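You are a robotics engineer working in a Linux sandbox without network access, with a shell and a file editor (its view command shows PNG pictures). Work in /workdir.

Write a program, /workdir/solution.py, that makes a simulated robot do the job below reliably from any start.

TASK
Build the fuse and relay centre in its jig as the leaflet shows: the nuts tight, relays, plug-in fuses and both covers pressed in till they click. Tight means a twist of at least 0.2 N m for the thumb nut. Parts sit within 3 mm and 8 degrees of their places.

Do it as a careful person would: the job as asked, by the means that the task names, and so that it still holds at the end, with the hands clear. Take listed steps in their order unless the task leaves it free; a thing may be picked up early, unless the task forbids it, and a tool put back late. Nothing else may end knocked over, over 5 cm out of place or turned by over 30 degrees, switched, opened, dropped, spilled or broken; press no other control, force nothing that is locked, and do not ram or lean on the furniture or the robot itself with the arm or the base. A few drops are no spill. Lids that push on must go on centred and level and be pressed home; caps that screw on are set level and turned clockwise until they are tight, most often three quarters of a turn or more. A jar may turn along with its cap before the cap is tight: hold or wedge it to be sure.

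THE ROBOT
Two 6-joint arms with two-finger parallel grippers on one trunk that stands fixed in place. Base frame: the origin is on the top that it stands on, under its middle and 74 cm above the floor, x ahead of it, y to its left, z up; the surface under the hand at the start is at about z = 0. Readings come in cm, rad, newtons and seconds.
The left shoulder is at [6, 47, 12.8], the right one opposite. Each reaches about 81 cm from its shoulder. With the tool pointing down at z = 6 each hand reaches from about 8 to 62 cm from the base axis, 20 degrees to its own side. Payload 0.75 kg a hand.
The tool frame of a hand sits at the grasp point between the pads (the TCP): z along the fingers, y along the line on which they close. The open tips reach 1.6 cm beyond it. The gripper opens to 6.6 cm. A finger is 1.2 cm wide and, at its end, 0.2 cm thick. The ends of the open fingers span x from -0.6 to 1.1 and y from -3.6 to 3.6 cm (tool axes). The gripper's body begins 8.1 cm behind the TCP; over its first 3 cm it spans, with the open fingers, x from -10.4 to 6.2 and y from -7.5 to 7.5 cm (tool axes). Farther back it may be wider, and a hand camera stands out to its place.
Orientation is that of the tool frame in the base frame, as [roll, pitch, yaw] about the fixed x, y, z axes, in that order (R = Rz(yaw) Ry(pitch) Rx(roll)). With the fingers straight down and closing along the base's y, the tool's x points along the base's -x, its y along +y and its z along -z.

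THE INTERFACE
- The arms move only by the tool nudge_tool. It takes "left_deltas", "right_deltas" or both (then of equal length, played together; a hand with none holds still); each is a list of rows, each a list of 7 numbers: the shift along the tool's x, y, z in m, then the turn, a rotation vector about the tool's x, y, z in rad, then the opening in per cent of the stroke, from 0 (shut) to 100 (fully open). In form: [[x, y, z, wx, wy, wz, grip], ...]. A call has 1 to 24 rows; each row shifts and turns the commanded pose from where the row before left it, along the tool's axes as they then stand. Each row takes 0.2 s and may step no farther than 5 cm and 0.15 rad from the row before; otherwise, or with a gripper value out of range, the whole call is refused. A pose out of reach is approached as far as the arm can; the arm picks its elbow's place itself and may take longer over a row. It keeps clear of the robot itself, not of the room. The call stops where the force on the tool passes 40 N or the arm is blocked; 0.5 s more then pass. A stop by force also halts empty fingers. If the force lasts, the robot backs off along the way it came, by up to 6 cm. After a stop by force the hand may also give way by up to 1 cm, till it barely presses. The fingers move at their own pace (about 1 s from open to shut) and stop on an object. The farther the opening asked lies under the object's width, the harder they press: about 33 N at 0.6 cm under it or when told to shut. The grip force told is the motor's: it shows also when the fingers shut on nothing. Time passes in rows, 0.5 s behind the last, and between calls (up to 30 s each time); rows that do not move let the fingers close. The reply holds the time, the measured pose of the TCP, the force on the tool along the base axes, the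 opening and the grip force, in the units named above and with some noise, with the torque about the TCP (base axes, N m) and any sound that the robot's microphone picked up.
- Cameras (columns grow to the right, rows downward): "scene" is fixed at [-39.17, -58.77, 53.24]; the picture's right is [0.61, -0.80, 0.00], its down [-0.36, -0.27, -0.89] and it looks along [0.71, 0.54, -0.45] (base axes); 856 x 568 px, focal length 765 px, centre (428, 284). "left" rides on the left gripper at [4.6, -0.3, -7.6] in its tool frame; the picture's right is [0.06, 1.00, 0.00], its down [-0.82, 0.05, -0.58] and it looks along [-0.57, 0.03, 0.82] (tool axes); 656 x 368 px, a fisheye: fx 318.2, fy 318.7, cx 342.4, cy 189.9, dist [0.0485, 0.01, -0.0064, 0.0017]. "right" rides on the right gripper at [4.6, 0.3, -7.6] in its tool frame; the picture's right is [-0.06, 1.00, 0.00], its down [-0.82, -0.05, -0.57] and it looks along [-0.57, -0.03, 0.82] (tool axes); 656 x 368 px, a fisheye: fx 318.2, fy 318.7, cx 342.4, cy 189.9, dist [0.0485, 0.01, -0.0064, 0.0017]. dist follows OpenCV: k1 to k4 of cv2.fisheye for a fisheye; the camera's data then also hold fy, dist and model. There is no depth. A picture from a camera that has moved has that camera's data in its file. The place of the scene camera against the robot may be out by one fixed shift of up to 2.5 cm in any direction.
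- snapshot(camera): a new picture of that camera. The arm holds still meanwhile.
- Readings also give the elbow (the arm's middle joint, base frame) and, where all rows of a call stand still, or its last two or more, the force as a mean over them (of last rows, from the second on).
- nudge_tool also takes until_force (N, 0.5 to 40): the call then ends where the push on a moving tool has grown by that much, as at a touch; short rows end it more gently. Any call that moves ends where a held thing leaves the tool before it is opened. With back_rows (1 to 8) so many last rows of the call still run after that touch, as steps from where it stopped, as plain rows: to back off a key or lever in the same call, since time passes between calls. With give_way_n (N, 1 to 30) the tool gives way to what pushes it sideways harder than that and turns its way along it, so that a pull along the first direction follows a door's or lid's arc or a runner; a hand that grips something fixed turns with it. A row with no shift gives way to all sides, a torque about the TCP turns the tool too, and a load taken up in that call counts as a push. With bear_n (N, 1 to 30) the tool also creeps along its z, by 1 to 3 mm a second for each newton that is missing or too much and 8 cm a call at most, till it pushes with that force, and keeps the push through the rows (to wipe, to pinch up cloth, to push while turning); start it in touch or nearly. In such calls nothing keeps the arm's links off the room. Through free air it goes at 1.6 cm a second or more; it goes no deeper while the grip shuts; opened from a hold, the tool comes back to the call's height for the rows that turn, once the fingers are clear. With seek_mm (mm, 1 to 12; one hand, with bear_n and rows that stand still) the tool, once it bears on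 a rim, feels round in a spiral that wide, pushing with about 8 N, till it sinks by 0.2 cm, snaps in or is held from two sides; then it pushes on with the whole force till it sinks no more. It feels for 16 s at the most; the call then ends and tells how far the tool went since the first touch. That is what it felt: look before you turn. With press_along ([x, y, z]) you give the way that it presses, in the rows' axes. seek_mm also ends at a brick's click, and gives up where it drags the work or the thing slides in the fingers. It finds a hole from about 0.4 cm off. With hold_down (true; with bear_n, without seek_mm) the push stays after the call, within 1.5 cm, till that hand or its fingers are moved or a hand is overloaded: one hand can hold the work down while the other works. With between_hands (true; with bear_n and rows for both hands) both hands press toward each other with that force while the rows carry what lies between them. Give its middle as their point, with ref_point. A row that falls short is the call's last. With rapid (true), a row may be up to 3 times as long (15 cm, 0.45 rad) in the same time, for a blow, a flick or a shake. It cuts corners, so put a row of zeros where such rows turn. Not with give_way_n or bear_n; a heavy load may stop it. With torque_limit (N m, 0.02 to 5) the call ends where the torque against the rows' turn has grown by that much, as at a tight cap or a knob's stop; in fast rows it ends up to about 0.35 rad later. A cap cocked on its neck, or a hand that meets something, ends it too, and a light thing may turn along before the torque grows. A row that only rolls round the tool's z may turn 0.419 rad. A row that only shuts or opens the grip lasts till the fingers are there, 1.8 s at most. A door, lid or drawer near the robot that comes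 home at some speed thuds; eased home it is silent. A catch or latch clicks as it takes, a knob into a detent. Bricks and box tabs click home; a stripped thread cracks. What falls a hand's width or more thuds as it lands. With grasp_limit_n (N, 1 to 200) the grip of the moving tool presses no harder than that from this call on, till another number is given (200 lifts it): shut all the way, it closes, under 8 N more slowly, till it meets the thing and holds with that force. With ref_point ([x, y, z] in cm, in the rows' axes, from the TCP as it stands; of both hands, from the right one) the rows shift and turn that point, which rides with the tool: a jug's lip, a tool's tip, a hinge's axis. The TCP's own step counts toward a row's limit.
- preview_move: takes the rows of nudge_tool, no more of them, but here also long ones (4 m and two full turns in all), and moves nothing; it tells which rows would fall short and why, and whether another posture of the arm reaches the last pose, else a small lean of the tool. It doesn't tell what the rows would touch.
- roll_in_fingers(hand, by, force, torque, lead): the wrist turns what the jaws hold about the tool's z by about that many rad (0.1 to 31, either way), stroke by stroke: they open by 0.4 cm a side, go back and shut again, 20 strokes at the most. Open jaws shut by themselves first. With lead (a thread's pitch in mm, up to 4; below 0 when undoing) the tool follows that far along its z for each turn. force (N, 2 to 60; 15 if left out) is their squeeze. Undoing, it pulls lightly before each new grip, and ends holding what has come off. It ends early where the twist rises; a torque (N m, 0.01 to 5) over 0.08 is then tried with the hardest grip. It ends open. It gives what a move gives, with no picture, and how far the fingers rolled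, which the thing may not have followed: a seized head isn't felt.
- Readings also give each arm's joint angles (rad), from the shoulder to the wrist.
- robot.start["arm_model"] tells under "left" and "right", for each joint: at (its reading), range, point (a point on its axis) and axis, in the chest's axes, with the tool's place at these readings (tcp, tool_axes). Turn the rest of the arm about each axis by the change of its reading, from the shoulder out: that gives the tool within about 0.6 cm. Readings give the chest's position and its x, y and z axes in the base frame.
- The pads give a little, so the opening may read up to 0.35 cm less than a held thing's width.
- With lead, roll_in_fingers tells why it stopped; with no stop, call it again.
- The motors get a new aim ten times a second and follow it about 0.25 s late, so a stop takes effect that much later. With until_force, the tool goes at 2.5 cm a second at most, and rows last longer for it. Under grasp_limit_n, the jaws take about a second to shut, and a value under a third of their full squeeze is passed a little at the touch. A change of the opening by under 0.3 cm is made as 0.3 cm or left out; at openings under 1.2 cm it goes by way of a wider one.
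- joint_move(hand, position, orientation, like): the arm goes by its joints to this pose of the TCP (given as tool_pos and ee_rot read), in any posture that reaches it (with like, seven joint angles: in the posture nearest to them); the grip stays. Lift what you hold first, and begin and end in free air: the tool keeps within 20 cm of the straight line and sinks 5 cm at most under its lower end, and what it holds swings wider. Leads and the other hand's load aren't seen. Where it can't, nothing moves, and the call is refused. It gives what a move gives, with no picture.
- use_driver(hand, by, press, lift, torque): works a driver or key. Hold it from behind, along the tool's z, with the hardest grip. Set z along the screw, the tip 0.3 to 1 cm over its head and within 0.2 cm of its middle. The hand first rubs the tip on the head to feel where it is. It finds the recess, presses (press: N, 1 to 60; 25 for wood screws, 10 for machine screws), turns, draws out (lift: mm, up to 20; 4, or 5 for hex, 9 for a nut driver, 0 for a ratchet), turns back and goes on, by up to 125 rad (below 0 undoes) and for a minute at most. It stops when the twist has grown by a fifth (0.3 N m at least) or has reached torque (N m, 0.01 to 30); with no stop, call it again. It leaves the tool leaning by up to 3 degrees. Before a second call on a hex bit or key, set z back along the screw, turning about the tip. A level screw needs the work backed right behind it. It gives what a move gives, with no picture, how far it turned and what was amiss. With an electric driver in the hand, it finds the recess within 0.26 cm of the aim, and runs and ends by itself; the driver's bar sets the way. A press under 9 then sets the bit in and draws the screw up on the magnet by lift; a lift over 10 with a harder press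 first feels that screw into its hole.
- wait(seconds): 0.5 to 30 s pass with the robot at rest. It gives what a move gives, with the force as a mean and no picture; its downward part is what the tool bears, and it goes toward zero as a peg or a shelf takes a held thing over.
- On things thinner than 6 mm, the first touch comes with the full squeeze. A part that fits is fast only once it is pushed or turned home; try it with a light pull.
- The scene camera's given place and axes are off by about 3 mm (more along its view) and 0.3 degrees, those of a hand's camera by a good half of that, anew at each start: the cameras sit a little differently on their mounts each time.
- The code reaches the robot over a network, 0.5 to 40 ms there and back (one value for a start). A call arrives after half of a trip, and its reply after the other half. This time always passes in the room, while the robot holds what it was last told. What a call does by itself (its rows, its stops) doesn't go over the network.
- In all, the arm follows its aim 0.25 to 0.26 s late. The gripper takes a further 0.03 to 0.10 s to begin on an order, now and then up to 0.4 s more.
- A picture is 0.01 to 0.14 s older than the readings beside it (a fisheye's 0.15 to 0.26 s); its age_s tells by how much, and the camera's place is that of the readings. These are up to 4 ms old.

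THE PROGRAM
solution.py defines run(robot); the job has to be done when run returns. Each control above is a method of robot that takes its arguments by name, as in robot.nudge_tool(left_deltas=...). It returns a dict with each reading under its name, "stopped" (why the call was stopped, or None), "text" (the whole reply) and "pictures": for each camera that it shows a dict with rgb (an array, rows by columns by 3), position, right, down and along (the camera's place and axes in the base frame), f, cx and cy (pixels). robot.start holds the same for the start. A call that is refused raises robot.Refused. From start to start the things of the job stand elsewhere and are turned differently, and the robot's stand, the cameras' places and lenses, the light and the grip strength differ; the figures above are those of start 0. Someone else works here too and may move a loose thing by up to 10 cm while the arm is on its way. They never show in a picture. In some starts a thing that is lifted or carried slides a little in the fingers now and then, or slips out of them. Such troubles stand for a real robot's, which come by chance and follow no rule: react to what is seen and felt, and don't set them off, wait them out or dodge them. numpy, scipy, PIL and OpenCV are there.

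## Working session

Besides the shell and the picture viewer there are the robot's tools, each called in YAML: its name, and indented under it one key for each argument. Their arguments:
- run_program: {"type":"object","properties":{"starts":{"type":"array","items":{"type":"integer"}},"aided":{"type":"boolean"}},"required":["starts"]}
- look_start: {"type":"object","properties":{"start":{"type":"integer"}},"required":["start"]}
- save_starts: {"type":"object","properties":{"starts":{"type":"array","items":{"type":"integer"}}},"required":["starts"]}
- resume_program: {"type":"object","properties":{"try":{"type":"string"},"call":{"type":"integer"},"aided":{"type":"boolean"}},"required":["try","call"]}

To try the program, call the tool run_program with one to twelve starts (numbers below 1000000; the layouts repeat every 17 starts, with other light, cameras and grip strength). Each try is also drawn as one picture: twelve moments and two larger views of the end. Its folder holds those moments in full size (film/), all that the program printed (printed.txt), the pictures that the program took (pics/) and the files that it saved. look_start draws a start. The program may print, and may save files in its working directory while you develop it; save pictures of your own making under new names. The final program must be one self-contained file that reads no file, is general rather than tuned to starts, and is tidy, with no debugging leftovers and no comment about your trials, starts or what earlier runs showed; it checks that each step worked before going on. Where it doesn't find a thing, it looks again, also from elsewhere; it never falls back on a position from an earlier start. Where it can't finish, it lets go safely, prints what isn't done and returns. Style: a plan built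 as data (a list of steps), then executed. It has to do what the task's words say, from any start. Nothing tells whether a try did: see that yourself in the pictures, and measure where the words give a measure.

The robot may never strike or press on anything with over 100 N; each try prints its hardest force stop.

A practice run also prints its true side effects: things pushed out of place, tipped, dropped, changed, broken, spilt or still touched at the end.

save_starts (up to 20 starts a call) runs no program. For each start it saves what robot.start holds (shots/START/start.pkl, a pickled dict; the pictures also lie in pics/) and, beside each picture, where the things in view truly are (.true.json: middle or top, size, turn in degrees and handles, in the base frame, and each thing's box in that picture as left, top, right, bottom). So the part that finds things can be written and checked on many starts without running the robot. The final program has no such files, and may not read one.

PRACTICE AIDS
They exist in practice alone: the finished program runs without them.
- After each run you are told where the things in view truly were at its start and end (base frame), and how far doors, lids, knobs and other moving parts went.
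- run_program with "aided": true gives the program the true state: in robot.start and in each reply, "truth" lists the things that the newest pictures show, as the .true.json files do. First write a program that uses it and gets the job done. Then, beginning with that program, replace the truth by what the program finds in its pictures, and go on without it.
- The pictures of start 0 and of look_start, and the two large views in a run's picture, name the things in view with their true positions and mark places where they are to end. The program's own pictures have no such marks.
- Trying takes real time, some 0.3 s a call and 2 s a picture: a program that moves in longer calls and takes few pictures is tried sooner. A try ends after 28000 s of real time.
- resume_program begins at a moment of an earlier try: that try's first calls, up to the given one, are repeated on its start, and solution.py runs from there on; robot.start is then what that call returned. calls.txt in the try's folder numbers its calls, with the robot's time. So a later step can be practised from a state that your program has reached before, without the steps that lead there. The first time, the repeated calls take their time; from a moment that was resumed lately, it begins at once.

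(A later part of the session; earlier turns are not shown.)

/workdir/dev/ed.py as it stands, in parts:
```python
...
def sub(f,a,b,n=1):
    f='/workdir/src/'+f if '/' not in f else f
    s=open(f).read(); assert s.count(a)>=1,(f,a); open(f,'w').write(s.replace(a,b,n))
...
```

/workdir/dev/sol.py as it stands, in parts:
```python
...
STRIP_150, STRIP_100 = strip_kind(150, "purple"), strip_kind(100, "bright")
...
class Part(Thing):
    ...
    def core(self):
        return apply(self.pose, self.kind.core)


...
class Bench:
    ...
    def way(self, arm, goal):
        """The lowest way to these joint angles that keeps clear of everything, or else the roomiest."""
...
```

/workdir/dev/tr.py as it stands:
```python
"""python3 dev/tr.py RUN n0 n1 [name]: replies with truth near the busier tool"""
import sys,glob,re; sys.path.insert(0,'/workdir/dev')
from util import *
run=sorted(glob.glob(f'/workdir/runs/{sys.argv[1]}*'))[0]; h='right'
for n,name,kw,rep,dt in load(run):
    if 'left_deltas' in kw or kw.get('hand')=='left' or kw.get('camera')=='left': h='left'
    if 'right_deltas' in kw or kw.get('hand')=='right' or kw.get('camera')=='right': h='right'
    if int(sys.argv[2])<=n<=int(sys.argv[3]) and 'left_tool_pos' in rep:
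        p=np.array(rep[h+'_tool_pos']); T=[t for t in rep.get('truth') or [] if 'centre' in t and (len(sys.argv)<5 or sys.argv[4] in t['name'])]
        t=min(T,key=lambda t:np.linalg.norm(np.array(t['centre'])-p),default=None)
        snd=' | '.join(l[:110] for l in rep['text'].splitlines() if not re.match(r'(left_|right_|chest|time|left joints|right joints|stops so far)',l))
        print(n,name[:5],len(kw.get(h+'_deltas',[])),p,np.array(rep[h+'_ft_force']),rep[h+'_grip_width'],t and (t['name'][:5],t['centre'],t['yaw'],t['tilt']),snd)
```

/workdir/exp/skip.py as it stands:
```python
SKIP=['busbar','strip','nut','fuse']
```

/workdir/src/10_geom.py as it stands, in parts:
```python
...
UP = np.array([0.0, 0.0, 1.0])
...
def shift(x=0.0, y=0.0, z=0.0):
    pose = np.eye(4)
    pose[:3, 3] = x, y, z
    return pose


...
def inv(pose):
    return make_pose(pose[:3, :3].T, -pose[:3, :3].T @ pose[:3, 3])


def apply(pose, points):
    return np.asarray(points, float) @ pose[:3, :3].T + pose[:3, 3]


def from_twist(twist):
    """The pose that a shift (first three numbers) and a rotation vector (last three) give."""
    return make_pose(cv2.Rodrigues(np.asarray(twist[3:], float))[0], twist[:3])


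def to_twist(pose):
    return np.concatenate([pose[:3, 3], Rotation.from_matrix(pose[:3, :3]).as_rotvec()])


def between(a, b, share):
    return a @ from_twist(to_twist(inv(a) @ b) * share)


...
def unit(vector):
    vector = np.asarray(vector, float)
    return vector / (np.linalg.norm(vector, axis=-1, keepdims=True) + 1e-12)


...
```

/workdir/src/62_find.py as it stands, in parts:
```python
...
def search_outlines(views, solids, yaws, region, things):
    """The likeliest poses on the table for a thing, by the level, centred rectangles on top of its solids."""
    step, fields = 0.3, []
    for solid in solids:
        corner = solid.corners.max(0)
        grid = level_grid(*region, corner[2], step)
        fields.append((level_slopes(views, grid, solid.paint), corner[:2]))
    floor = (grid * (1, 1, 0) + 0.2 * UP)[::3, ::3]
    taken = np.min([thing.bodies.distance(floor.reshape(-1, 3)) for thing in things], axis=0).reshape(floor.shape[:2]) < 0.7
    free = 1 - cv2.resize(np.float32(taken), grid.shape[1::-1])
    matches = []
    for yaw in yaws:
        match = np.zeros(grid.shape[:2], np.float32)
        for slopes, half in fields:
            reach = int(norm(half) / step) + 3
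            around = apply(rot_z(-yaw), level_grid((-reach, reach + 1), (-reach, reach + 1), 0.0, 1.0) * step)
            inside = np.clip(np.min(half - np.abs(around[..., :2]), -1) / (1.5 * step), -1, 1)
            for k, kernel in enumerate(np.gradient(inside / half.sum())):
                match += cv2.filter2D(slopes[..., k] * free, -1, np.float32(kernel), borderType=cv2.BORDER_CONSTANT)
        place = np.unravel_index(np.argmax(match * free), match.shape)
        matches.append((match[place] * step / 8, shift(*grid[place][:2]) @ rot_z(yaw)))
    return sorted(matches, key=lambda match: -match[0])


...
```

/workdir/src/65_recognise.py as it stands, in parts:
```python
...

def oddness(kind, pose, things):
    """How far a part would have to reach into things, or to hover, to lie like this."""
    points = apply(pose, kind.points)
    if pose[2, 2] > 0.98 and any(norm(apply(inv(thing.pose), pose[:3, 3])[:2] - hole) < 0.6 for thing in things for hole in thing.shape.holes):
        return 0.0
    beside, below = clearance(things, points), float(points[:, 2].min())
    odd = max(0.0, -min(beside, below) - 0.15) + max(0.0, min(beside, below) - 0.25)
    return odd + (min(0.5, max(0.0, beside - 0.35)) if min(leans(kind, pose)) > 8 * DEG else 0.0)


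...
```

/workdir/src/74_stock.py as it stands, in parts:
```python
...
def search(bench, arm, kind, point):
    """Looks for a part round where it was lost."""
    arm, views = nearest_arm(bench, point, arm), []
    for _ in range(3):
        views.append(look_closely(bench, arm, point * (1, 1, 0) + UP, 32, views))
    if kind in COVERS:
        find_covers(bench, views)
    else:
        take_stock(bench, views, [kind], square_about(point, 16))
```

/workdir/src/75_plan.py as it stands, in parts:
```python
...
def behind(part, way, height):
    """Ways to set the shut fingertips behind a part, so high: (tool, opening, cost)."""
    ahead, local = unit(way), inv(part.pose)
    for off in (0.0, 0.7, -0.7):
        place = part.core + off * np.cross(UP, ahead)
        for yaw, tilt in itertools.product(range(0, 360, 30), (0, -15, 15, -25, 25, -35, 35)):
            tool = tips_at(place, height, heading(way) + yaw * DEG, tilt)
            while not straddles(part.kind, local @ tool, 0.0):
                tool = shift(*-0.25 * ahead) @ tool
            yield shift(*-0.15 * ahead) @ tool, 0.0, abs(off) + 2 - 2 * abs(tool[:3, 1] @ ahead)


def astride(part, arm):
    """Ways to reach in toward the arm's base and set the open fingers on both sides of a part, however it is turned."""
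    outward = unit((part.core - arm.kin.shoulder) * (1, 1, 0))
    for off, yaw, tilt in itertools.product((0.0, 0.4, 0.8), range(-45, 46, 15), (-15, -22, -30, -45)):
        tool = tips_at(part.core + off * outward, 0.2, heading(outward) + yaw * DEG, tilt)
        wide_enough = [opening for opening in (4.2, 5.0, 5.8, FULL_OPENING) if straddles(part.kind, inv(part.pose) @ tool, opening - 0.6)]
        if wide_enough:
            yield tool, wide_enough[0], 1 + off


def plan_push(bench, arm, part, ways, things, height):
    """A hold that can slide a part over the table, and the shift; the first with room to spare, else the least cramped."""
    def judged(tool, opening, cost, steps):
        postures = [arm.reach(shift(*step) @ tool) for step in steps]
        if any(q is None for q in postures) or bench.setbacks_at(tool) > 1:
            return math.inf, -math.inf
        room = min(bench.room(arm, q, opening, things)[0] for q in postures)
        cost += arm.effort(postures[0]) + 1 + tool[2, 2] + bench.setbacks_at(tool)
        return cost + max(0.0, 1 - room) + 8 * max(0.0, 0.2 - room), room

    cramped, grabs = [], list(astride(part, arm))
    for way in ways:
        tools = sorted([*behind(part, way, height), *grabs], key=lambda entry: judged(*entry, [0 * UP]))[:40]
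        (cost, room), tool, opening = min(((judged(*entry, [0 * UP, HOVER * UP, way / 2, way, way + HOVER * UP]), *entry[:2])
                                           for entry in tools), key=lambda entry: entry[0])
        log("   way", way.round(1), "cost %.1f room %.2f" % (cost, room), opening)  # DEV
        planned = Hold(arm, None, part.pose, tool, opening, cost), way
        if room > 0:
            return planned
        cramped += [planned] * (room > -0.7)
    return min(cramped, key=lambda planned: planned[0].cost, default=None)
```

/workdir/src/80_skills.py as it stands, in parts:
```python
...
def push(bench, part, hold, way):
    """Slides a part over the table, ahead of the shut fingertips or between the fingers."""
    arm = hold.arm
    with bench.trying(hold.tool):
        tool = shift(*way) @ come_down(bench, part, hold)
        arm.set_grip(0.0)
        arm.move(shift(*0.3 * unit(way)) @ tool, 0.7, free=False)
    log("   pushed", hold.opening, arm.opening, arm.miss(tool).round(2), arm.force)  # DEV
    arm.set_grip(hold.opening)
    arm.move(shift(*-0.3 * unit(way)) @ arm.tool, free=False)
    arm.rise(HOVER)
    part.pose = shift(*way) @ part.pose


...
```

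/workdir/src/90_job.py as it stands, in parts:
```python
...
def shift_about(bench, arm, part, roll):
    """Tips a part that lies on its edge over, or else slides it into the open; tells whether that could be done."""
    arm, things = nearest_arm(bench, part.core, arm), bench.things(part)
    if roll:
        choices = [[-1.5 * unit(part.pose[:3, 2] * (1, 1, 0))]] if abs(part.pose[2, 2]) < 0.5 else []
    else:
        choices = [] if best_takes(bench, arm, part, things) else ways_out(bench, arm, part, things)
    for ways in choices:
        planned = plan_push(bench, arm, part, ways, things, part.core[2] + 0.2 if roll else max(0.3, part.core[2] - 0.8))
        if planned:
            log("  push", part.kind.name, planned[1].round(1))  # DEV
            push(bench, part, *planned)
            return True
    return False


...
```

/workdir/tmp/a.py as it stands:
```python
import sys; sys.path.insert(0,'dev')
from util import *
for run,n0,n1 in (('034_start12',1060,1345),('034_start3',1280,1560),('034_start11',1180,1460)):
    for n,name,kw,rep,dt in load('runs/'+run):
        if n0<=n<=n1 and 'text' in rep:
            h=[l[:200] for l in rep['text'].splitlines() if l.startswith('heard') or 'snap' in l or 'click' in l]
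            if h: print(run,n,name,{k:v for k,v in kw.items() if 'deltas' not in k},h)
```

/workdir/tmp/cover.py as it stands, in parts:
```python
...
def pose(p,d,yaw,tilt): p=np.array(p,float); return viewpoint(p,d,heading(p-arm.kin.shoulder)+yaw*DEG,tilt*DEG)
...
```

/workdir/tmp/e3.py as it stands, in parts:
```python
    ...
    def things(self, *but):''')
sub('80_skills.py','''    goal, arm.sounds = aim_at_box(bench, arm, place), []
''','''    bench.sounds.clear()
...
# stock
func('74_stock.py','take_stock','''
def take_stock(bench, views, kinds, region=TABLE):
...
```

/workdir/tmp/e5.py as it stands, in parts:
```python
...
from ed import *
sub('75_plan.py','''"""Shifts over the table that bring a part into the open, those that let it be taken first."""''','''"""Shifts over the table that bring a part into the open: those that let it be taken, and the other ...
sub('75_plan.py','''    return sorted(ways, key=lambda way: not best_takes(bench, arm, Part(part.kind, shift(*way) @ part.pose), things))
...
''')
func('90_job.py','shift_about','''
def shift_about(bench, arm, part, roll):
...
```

```bash
cd /workdir; awk '$1>=776 && $1<=800' runs/036_start13/log.txt | cut -c1-170; python3 dev/tr.py 036_start13 783 800 power | cut -c1-200
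```

```text
 776 CKPT power relay, far row t=1040 cpu=63 real=1432
 783   examine power relay 2 [ 23.19 -37.92   3.25] up [0.03 0.05 1.  ] score 0.77 doubt 0.64 odd 0.00
 783   move True right cost 0.73 tilts 3 0 width 2.78 [33.3 -6.5  6. ]
 786    last look 0.83 (was 0.77) seen 62 [-0.09 -0.02 -0.04]
 792    at grip [ 0.04 -0.15 -0.02] [-0.3  0.   3. ]
 793    shut 2.71 2.78
 796    in hand 0.68 seen 54 [-0.142 -0.012  0.184  0.001 -0.049 -0.005]
 799    in hand 0.61 seen 44 [ 0.054 -0.001 -0.001  0.001  0.016  0.003]
 799    box 0.72 seen 167 [ 0.023 -0.054  0.027 -0.004 -0.003 -0.002]
784 nudge 20 [ 23.93 -38.3    7.41] [ 0.5 -1.   2.1] 6.6 ('power', [23.3, -38.0, 2.7], 0.0, 2) 
785 wait 0 [ 23.88 -38.27   7.34] [ 0.1 -0.8  2.7] 6.6 ('power', [23.3, -38.0, 2.7], 0.0, 2) 
787 nudge 1 [ 23.86 -38.28   7.3 ] [-0.5  0.8  1.4] 4.4 ('power', [23.3, -38.0, 2.7], 0.0, 2) 
788 nudge 1 [ 23.86 -38.26   6.74] [ 1.5 -0.2  2.2] 4.4 ('power', [23.3, -38.0, 2.7], 0.0, 2) 
789 nudge 1 [ 23.81 -38.2    6.09] [ 1.1 -0.3  4.2] 4.4 ('power', [23.3, -38.0, 2.7], 0.0, 2) 
790 nudge 1 [ 23.75 -38.16   5.49] [-0.5 -0.7  2.8] 4.4 ('power', [23.3, -38.0, 2.7], 0.0, 2) 
791 nudge 1 [ 23.86 -38.16   5.01] [0.6 0.4 4.1] 4.4 ('power', [23.3, -38.0, 2.7], 0.0, 2) 
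792 nudge 1 [ 23.75 -38.03   4.59] [-0.3  0.   3. ] 4.4 ('power', [23.3, -38.0, 2.7], 0.0, 2) 
793 nudge 1 [ 23.73 -38.19   4.51] [ 0.7 -1.7  3.4] 2.71 ('power', [23.3, -38.0, 2.7], 0.0, 2) 
794 nudge 2 [ 23.76 -38.35   7.58] [  2.8   0.9 -10. ] 2.71 ('power', [23.3, -38.1, 5.7], 0.0, 2) 
795 wait 0 [ 23.77 -38.34   7.68] [ 2.1  0.7 -8.1] 2.71 ('power', [23.3, -38.1, 5.8], 0.0, 2) 
797 nudge 12 [33.25 -6.04 10.39] [-4.9 -7.2 -2.4] 2.77 ('power', [33.2, -6.7, 8.7], 87.0, 7) 
798 wait 0 [33.27 -5.96 10.4 ] [-4.7 -8.  -2.1] 2.77 ('power', [33.2, -6.6, 8.7], 87.0, 7) 
800 nudge 2 [33.13 -5.91  8.69] [0.6 1.7 3.1] 2.77 ('power', [33.1, -6.5, 7.0], 87.0, 6) 
```

```bash
cd /workdir; cat dev/show.py; ls runs/036_start13/im | awk -F_ '$1>=776 && $1<=812' | tr '\n' ' '
```

```text
"""python3 dev/show.py RUN cols scale n... : the pictures taken at or just before these calls"""
import sys; sys.path.insert(0,'/workdir/dev')
from util import *
import glob
run=sorted(glob.glob(f'/workdir/runs/{sys.argv[1]}*'))[0]; cols=int(sys.argv[2]); sc=float(sys.argv[3])
al=sorted(glob.glob(f'{run}/im/*.png'))
fs=[[f for f in al if int(os.path.basename(f)[:4])<=int(n)][-1] for n in sys.argv[4:]]
mont([gam(cv2.imread(f),0.7)[::-1,::-1].copy() for f in fs],'/workdir/tmp/m.png',cols,sc,[os.path.basename(f)[:-4] for f in fs])
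0780_right.png 0783_right.png 0786_right.png 0796_right.png 0799_right.png 0806_right.png 
```

```bash
cd /workdir; python3 dev/show.py 036_start13 2 1.0 780 783 786 796
```

```text
(no output)
```

View /workdir/tmp/m.png

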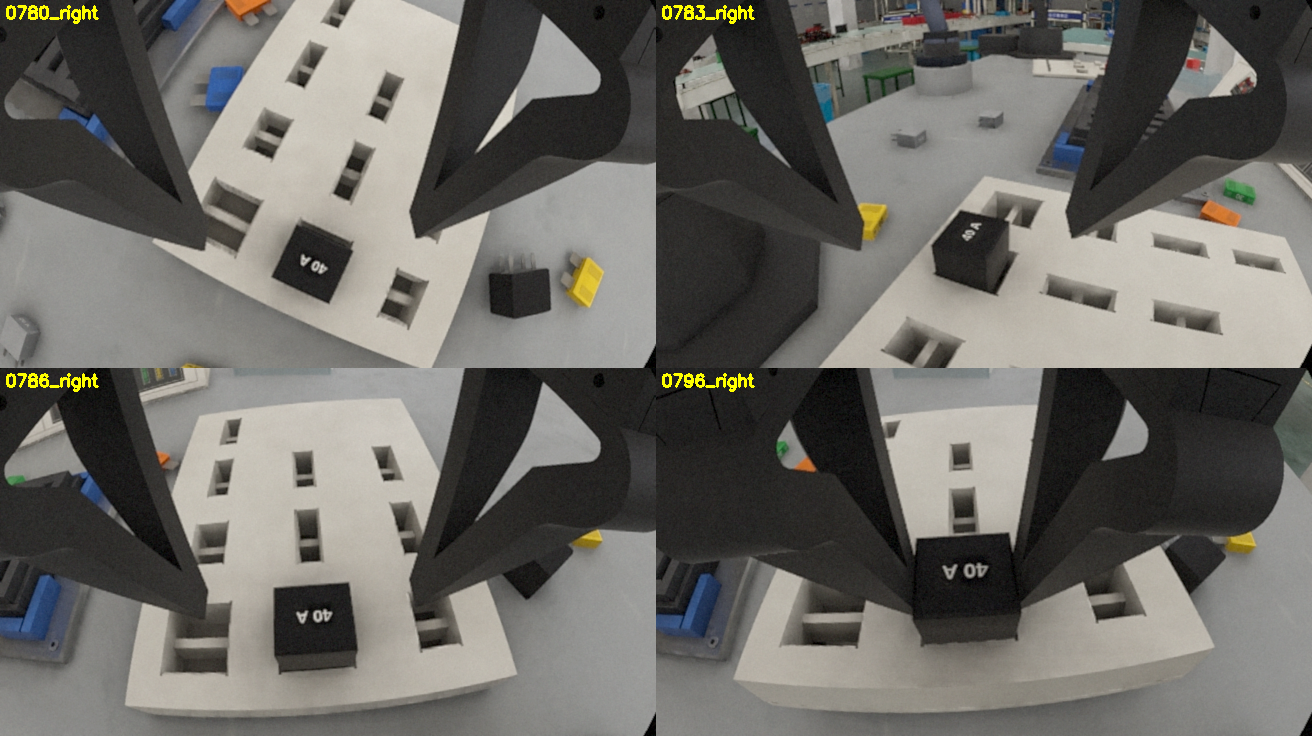

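```bash
cd /workdir; cat src/10_geom.py | sed -n 1,110p; grep -n "class Thing" -A32 src/30_shapes.py; grep -n "^def fit_shape" -A50 src/30_shapes.py
```

```text
import contextlib
import copy
import functools
import itertools
import math
from collections import Counter, namedtuple

import cv2
import numpy as np
from scipy import ndimage, optimize
from scipy.spatial.transform import Rotation

# Lengths are in cm, angles in rad, poses are 4 x 4 matrices.
DEG = math.pi / 180
UP = np.array([0.0, 0.0, 1.0])


# ---------------------------------------------------------------- geometry

def shift(x=0.0, y=0.0, z=0.0):
    pose = np.eye(4)
    pose[:3, 3] = x, y, z
    return pose


def _about(i, j, angle):
    pose = np.eye(4)
    pose[i, i] = pose[j, j] = math.cos(angle)
    pose[j, i] = math.sin(angle)
    pose[i, j] = -pose[j, i]
    return pose


def rot_x(angle):
    return _about(1, 2, angle)


def rot_y(angle):
    return _about(2, 0, angle)


def rot_z(angle):
    return _about(0, 1, angle)


def make_pose(rotation, position):
    pose = np.eye(4)
    pose[:3, :3] = rotation[:3, :3]
    pose[:3, 3] = position
    return pose


def inv(pose):
    return make_pose(pose[:3, :3].T, -pose[:3, :3].T @ pose[:3, 3])


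def apply(pose, points):
    return np.asarray(points, float) @ pose[:3, :3].T + pose[:3, 3]


def from_twist(twist):
    """The pose that a shift (first three numbers) and a rotation vector (last three) give."""
    return make_pose(cv2.Rodrigues(np.asarray(twist[3:], float))[0], twist[:3])


def to_twist(pose):
    return np.concatenate([pose[:3, 3], Rotation.from_matrix(pose[:3, :3]).as_rotvec()])


def between(a, b, share):
    return a @ from_twist(to_twist(inv(a) @ b) * share)


def raised(pose, height):
    return shift(z=height) @ pose


def unit(vector):
    vector = np.asarray(vector, float)
    return vector / (np.linalg.norm(vector, axis=-1, keepdims=True) + 1e-12)


def norm(vector):
    return float(np.linalg.norm(vector))


def wrap(angle):
    return (angle + math.pi) % (2 * math.pi) - math.pi


def heading(vector):
    return math.atan2(vector[1], vector[0])


def angle_between(a, b):
    return math.acos(float(np.clip(unit(a) @ unit(b), -1, 1)))


def tool_down(position, yaw=0.0, tilt=0.0):
    """Fingers down, the camera looking toward yaw; a positive tilt swings the fingers that way too."""
    return shift(*position) @ rot_z(yaw) @ rot_y(math.pi - tilt)


class Kinematics:
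    """A six-joint arm with a spherical wrist, sized from the robot's own arm model."""

    def __init__(self, model, chest):
        points = np.array(model["point"]) + chest
        self.shoulder = points[1]
        upper = points[3] - points[1]
164:class Thing:
165-    """A shape at a place."""
166-
167-    def __init__(self, shape, pose):
168-        self.shape, self.pose = shape, pose
169-
170-    @property
171-    def bodies(self):
172-        return self.shape.bodies.moved(self.pose)
173-
174-    def holds(self, point):
175-        return self.bodies.distance(point[None])[0] < 0.3
176-
177-    def near(self, point, distance):
178-        local = apply(inv(self.pose), point)
179-        return norm(local - np.clip(local, self.shape.low, self.shape.high)) < distance
180-
181-
182-def clearance(things, points, margins=0.0, most=3.0):
183-    """How much farther than their margins the points are from the things."""
184-    margins = np.broadcast_to(margins, len(points))
185-    low, high = points.min(0), points.max(0)
186-    for thing in things:
187-        middle = thing.pose[:3, 3]
188-        if norm(middle - np.clip(middle, low, high)) < thing.shape.radius + most + margins.max():
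189-            local = (points - middle) @ thing.pose[:3, :3]
190-            near = np.maximum(thing.shape.low - local, local - thing.shape.high).max(1) < most + margins
191-            if near.any():
192-                most = min(most, float(np.min(thing.shape.bodies.distance(local[near]) - margins[near])))
193-    return most
194-
195-
196-# ---------------------------------------------------------------- fitting shapes to pictures
272:def fit_shape(views, shape, pose, frame, spread, reaches=(6, 4, 2.5, 2), hiders=(), start=None):
273-    """Moves a shape onto its edges in the pictures. It may leave pose by about spread along and about frame's axes."""
274-    stiffness = np.diag(1 / np.square(spread))
275-    back = inv(frame)
276-    current = pose if start is None else start
277-    score, seen, information = 0.0, 0.0, stiffness
278-    for reach in reaches:
279-        jacobians, found = [], []
280-        for view in views:
281-            traces = [trace_edges(view, shape, current, reach, hiders), trace_labels(view, shape, current, hiders)]
282-            points, across, *rest = (np.concatenate(part) for part in zip(*traces))
283-            pixels = view.project(points)
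284-            slopes = np.stack([np.sum((view.project(points + 0.01 * axis) - pixels) * across, 1) / 0.01
285-                               for axis in frame[:3, :3].T], 1)
286-            jacobians.append(np.hstack([slopes, np.cross(apply(back, points), slopes)]))
287-            found.append(rest)
288-        jacobian = np.vstack(jacobians)
289-        offsets, weights, clarity = (np.concatenate(part) for part in zip(*found))
290-        if len(offsets) < 6:
291-            return Fit(current, 0.0, 0.0, stiffness)
292-        gone = to_twist(back @ current @ inv(pose) @ frame)
293-        step = np.zeros(6)
294-        for width in np.linspace(reach, max(0.7, reach / 4), 5):
295-            trust = weights * clarity / (1 + ((offsets - jacobian @ step) / width) ** 2) ** 2 / max(1.0, reach / 2) ** 2
296-            information = jacobian.T @ (jacobian * trust[:, None])
297-            step = np.linalg.solve(information + stiffness, jacobian.T @ (trust * offsets) - stiffness @ gone)
298-        current = frame @ from_twist(step) @ back @ current
299-        seen = float(weights.sum())
300-        score = float(weights @ (clarity * np.exp(-0.5 * (offsets - jacobian @ step) ** 2)) / (seen + 1e-6))
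301-    return Fit(current, score, seen, information)
```

```bash
cd /workdir; python3 - <<'E'
import sys; sys.path.insert(0,'dev')
from ed import *
sub('10_geom.py','''def between(a, b, share):
    return a @ from_twist(to_twist(inv(a) @ b) * share)


''','')
sub('10_geom.py','''def norm(vector):''','''def flat(vector):
    return np.asarray(vector) * (1.0, 1.0, 0.0)


def norm(vector):''')
sub('75_plan.py','ahead, local = unit(way), inv(part.pose)','ahead, local = unit(flat(way)), inv(part.pose)')
sub('75_plan.py','unit((part.core - arm.kin.shoulder) * (1, 1, 0))','unit(flat(part.core - arm.kin.shoulder))')
sub('75_plan.py','''        tools = sorted([*behind(part, way, height), *grabs], key''','''        tools = sorted([*behind(part, way, height), *([] if way[2] else grabs)], key''')
sub('74_stock.py','point * (1, 1, 0) + UP','flat(point) + UP')
sub('62_find.py','(grid * (1, 1, 0) + 0.2 * UP)','(flat(grid) + 0.2 * UP)')
sub('80_skills.py','part.pose = shift(*way) @ part.pose','part.pose = shift(*flat(way)) @ part.pose')
sub('90_job.py','[[-1.5 * unit(part.pose[:3, 2] * (1, 1, 0))]]','[[UP - 2.1 * unit(flat(part.pose[:3, 2]))]]')
sub('90_job.py','part.core[2] + 0.2 if roll','part.core[2] if roll')
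sub('65_recognise.py','''def oddness(''','''def pocket_holder(pose, things):
    """The thing in whose pocket a part stands upright, or None."""
    for thing in things if pose[2, 2] > 0.98 else ():
        if any(norm(apply(inv(thing.pose), pose[:3, 3])[:2] - hole) < 0.6 for hole in thing.shape.holes):
            return thing
    return None


def oddness(''')
sub('65_recognise.py','''    if pose[2, 2] > 0.98 and any(norm(apply(inv(thing.pose), pose[:3, 3])[:2] - hole) < 0.6 for thing in things for hole in thing.shape.holes):''','''    if pocket_holder(pose, things):''')
E
echo "SKIP=['nut','relay','A fuse','cover','100 A']" > exp/skip.py; python3 dev/build.py exp/rec.py exp/dev.py exp/skip.py; grep -n "between(" src/*.py | grep -v "angle_between\|turn_between"
```

```text
2411 lines
```

resume_program:
  try: "036_start13"
  call: 152
  aided: true

```text
start 13: the program ran to its end; ended at 309 s after 81 calls; force stops 0; side effects: none; picture: runs/037_start13/film.png
truly, at the start (base frame, cm): copper busbar middle [19.1, 6.0, 0.7], turned 76.0 degrees; strip fuse middle [13.2, 13.4, 0.9], turned 172.0 degrees; strip fuse middle [60.1, 22.6, 0.7], turned 81.0 degrees; power relay middle [23.3, -38.0, 2.7], turned 0.0 degrees; power relay middle [26.8, -50.2, 1.3], turned 26.0 degrees; micro relay middle [14.6, -14.6, 0.8], turned -91.0 degrees; micro relay middle [8.2, -22.4, 0.8], turned 179.0 degrees; plug-in fuse middle [29.1, -56.1, 0.5], turned 77.0 degrees; plug-in fuse middle [13.3, -35.8, 0.5], turned -163.0 degrees; plug-in fuse middle [39.7, -7.3, 0.7], turned -12.0 degrees; plug-in fuse middle [41.6, -20.0, 0.5], turned 76.0 degrees; plug-in fuse middle [38.0, -26.3, 0.5], turned -119.0 degrees; plug-in fuse middle [30.6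, -27.8, 0.5], turned 114.0 degrees; thumb nut middle [37.5, 16.0, 1.1], turned -9.0 degrees; thumb nut middle [42.6, 5.3, 1.1], turned -179.0 degrees; thumb nut middle [11.8, -7.3, 1.1], turned -119.0 degrees
truly, at the end (base frame, cm): copper busbar middle [30.4, 4.2, 4.7], turned 90.0 degrees; strip fuse middle [33.1, 1.6, 4.6], turned 90.0 degrees; strip fuse middle [60.1, 22.6, 0.7], turned 81.0 degrees; power relay middle [23.3, -38.0, 2.7], turned 0.0 degrees; power relay middle [26.8, -50.2, 1.3], turned 26.0 degrees; micro relay middle [14.6, -14.6, 0.8], turned -91.0 degrees; micro relay middle [8.2, -22.4, 0.8], turned 179.0 degrees; plug-in fuse middle [29.1, -56.1, 0.5], turned 77.0 degrees; plug-in fuse middle [13.3, -35.8, 0.5], turned -163.0 degrees; plug-in fuse middle [39.7, -7.3, 0.7], turned -12.0 degrees; plug-in fuse middle [41.6, -20.0, 0.5], turned 76.0 degrees; plug-in fuse middle [38.0, -26.3, 0.5], turned -119.0 degrees; plug-in fuse middle [30.6, -27.8, 0.5], turned 114.0 degrees; thumb nut middle [37.5, 16.0, 1.1], turned -9.0 degrees; thumb nut middle [42.6, 5.3, 1.1], turned -179.0 degrees; thumb nut middle [11.8, -7.3, 1.1], turned -119.0 degrees
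END troubles 0 t=309 calls=233 cpu=5 real=75
```

```bash
cd /workdir; grep -E "examine|push|move |way |measure" runs/037_start13/log.txt | cut -c1-150; python3 dev/tr.py 037_start13 168 176 strip | cut -c1-160
```

```text
 159   examine 150 A strip fuse 2 [13.66 13.29  0.78] up [0.05 0.99 0.11] score 0.54 doubt 0.73 odd 0.13
 162   examine 150 A strip fuse 3 [13.64 13.33  0.81] up [0.01 1.   0.03] score 0.47 doubt 0.73 odd 0.00
 162   move False left cost 1.47 tilts 43 45 width 2.62 [46.  46.8  2.1]
 193   examine 150 A strip fuse 2 [45.89 45.78  0.76] up [-0.   -0.03  1.  ] score 0.67 doubt 0.52 odd 0.00
 193   move True left cost 0.19 tilts 2 0 width 1.62 [33.4  1.2  5.8]
 228    measure 150 A strip fuse [ 0.   -0.04  0.08] angle 0.7 score 0.65 seen 92
168 nudge 1 [13.19 12.39  3.4 ] [ 0.1 -2.7  2.2] 4.2 ('strip', [13.2, 13.4, 0.9], 172.0, 93) 
169 nudge 1 [13.28 12.52  2.9 ] [-0.1 -1.   2.2] 4.2 ('strip', [13.2, 13.4, 0.9], 172.0, 93) 
170 nudge 1 [13.35 12.22  2.54] [0.3 8.1 1.3] 4.2 ('strip', [13.2, 13.4, 0.9], 172.0, 93) 
171 nudge 1 [13.4  12.25  2.18] [ 0.1 -3.1  3. ] 4.2 ('strip', [13.2, 13.4, 0.9], 172.0, 93) 
172 nudge 1 [13.47 12.33  2.06] [ 0.5 -5.6  6.8] 2.6 ('strip', [13.3, 13.5, 0.9], 172.0, 93) 
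173 nudge 2 [13.41 12.19  5.32] [ 0.3  2.6 -4.2] 2.6 ('strip', [13.3, 13.3, 4.1], 173.0, 93) 
174 wait 0 [13.41 12.17  5.37] [-0.2  1.8 -4. ] 2.6 ('strip', [13.3, 13.3, 4.2], 173.0, 93) 
176 nudge 22 [45.46 47.    5.52] [2.1 0.4 1.7] 2.6 ('strip', [45.2, 46.3, 3.4], 179.0, 5) 
```

```bash
cd /workdir; cat > exp/fix.py <<'E'
STRIP_150.grips=[g for g in STRIP_150.grips if g.width<2]
E
python3 dev/build.py exp/rec.py exp/dev.py exp/skip.py exp/fix.py
```

```text
2414 lines
```

resume_program:
  try: "036_start13"
  call: 152
  aided: true

```text
start 13: the program ran to its end; ended at 3021 s after 2849 calls; force stops 0; side effects: none; picture: runs/038_start13/film.png
truly, at the start (base frame, cm): copper busbar middle [19.1, 6.0, 0.7], turned 76.0 degrees; strip fuse middle [13.2, 13.4, 0.9], turned 172.0 degrees; strip fuse middle [60.1, 22.6, 0.7], turned 81.0 degrees; power relay middle [23.3, -38.0, 2.7], turned 0.0 degrees; power relay middle [26.8, -50.2, 1.3], turned 26.0 degrees; micro relay middle [14.6, -14.6, 0.8], turned -91.0 degrees; micro relay middle [8.2, -22.4, 0.8], turned 179.0 degrees; plug-in fuse middle [29.1, -56.1, 0.5], turned 77.0 degrees; plug-in fuse middle [13.3, -35.8, 0.5], turned -163.0 degrees; plug-in fuse middle [39.7, -7.3, 0.7], turned -12.0 degrees; plug-in fuse middle [41.6, -20.0, 0.5], turned 76.0 degrees; plug-in fuse middle [38.0, -26.3, 0.5], turned -119.0 degrees; plug-in fuse middle [30.6, -27.8, 0.5], turned 114.0 degrees; thumb nut middle [37.5, 16.0, 1.1], turned -9.0 degrees; thumb nut middle [42.6, 5.3, 1.1], turned -179.0 degrees; thumb nut middle [11.8, -7.3, 1.1], turned -119.0 degrees
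truly, at the end (base frame, cm): 
STOPPED 150 A strip fuse: there is no way to take it
Stopped at 150 A strip fuse: there is no way to take it. Not done: 
END troubles 14 t=3021 calls=3001 cpu=207 real=2501
```

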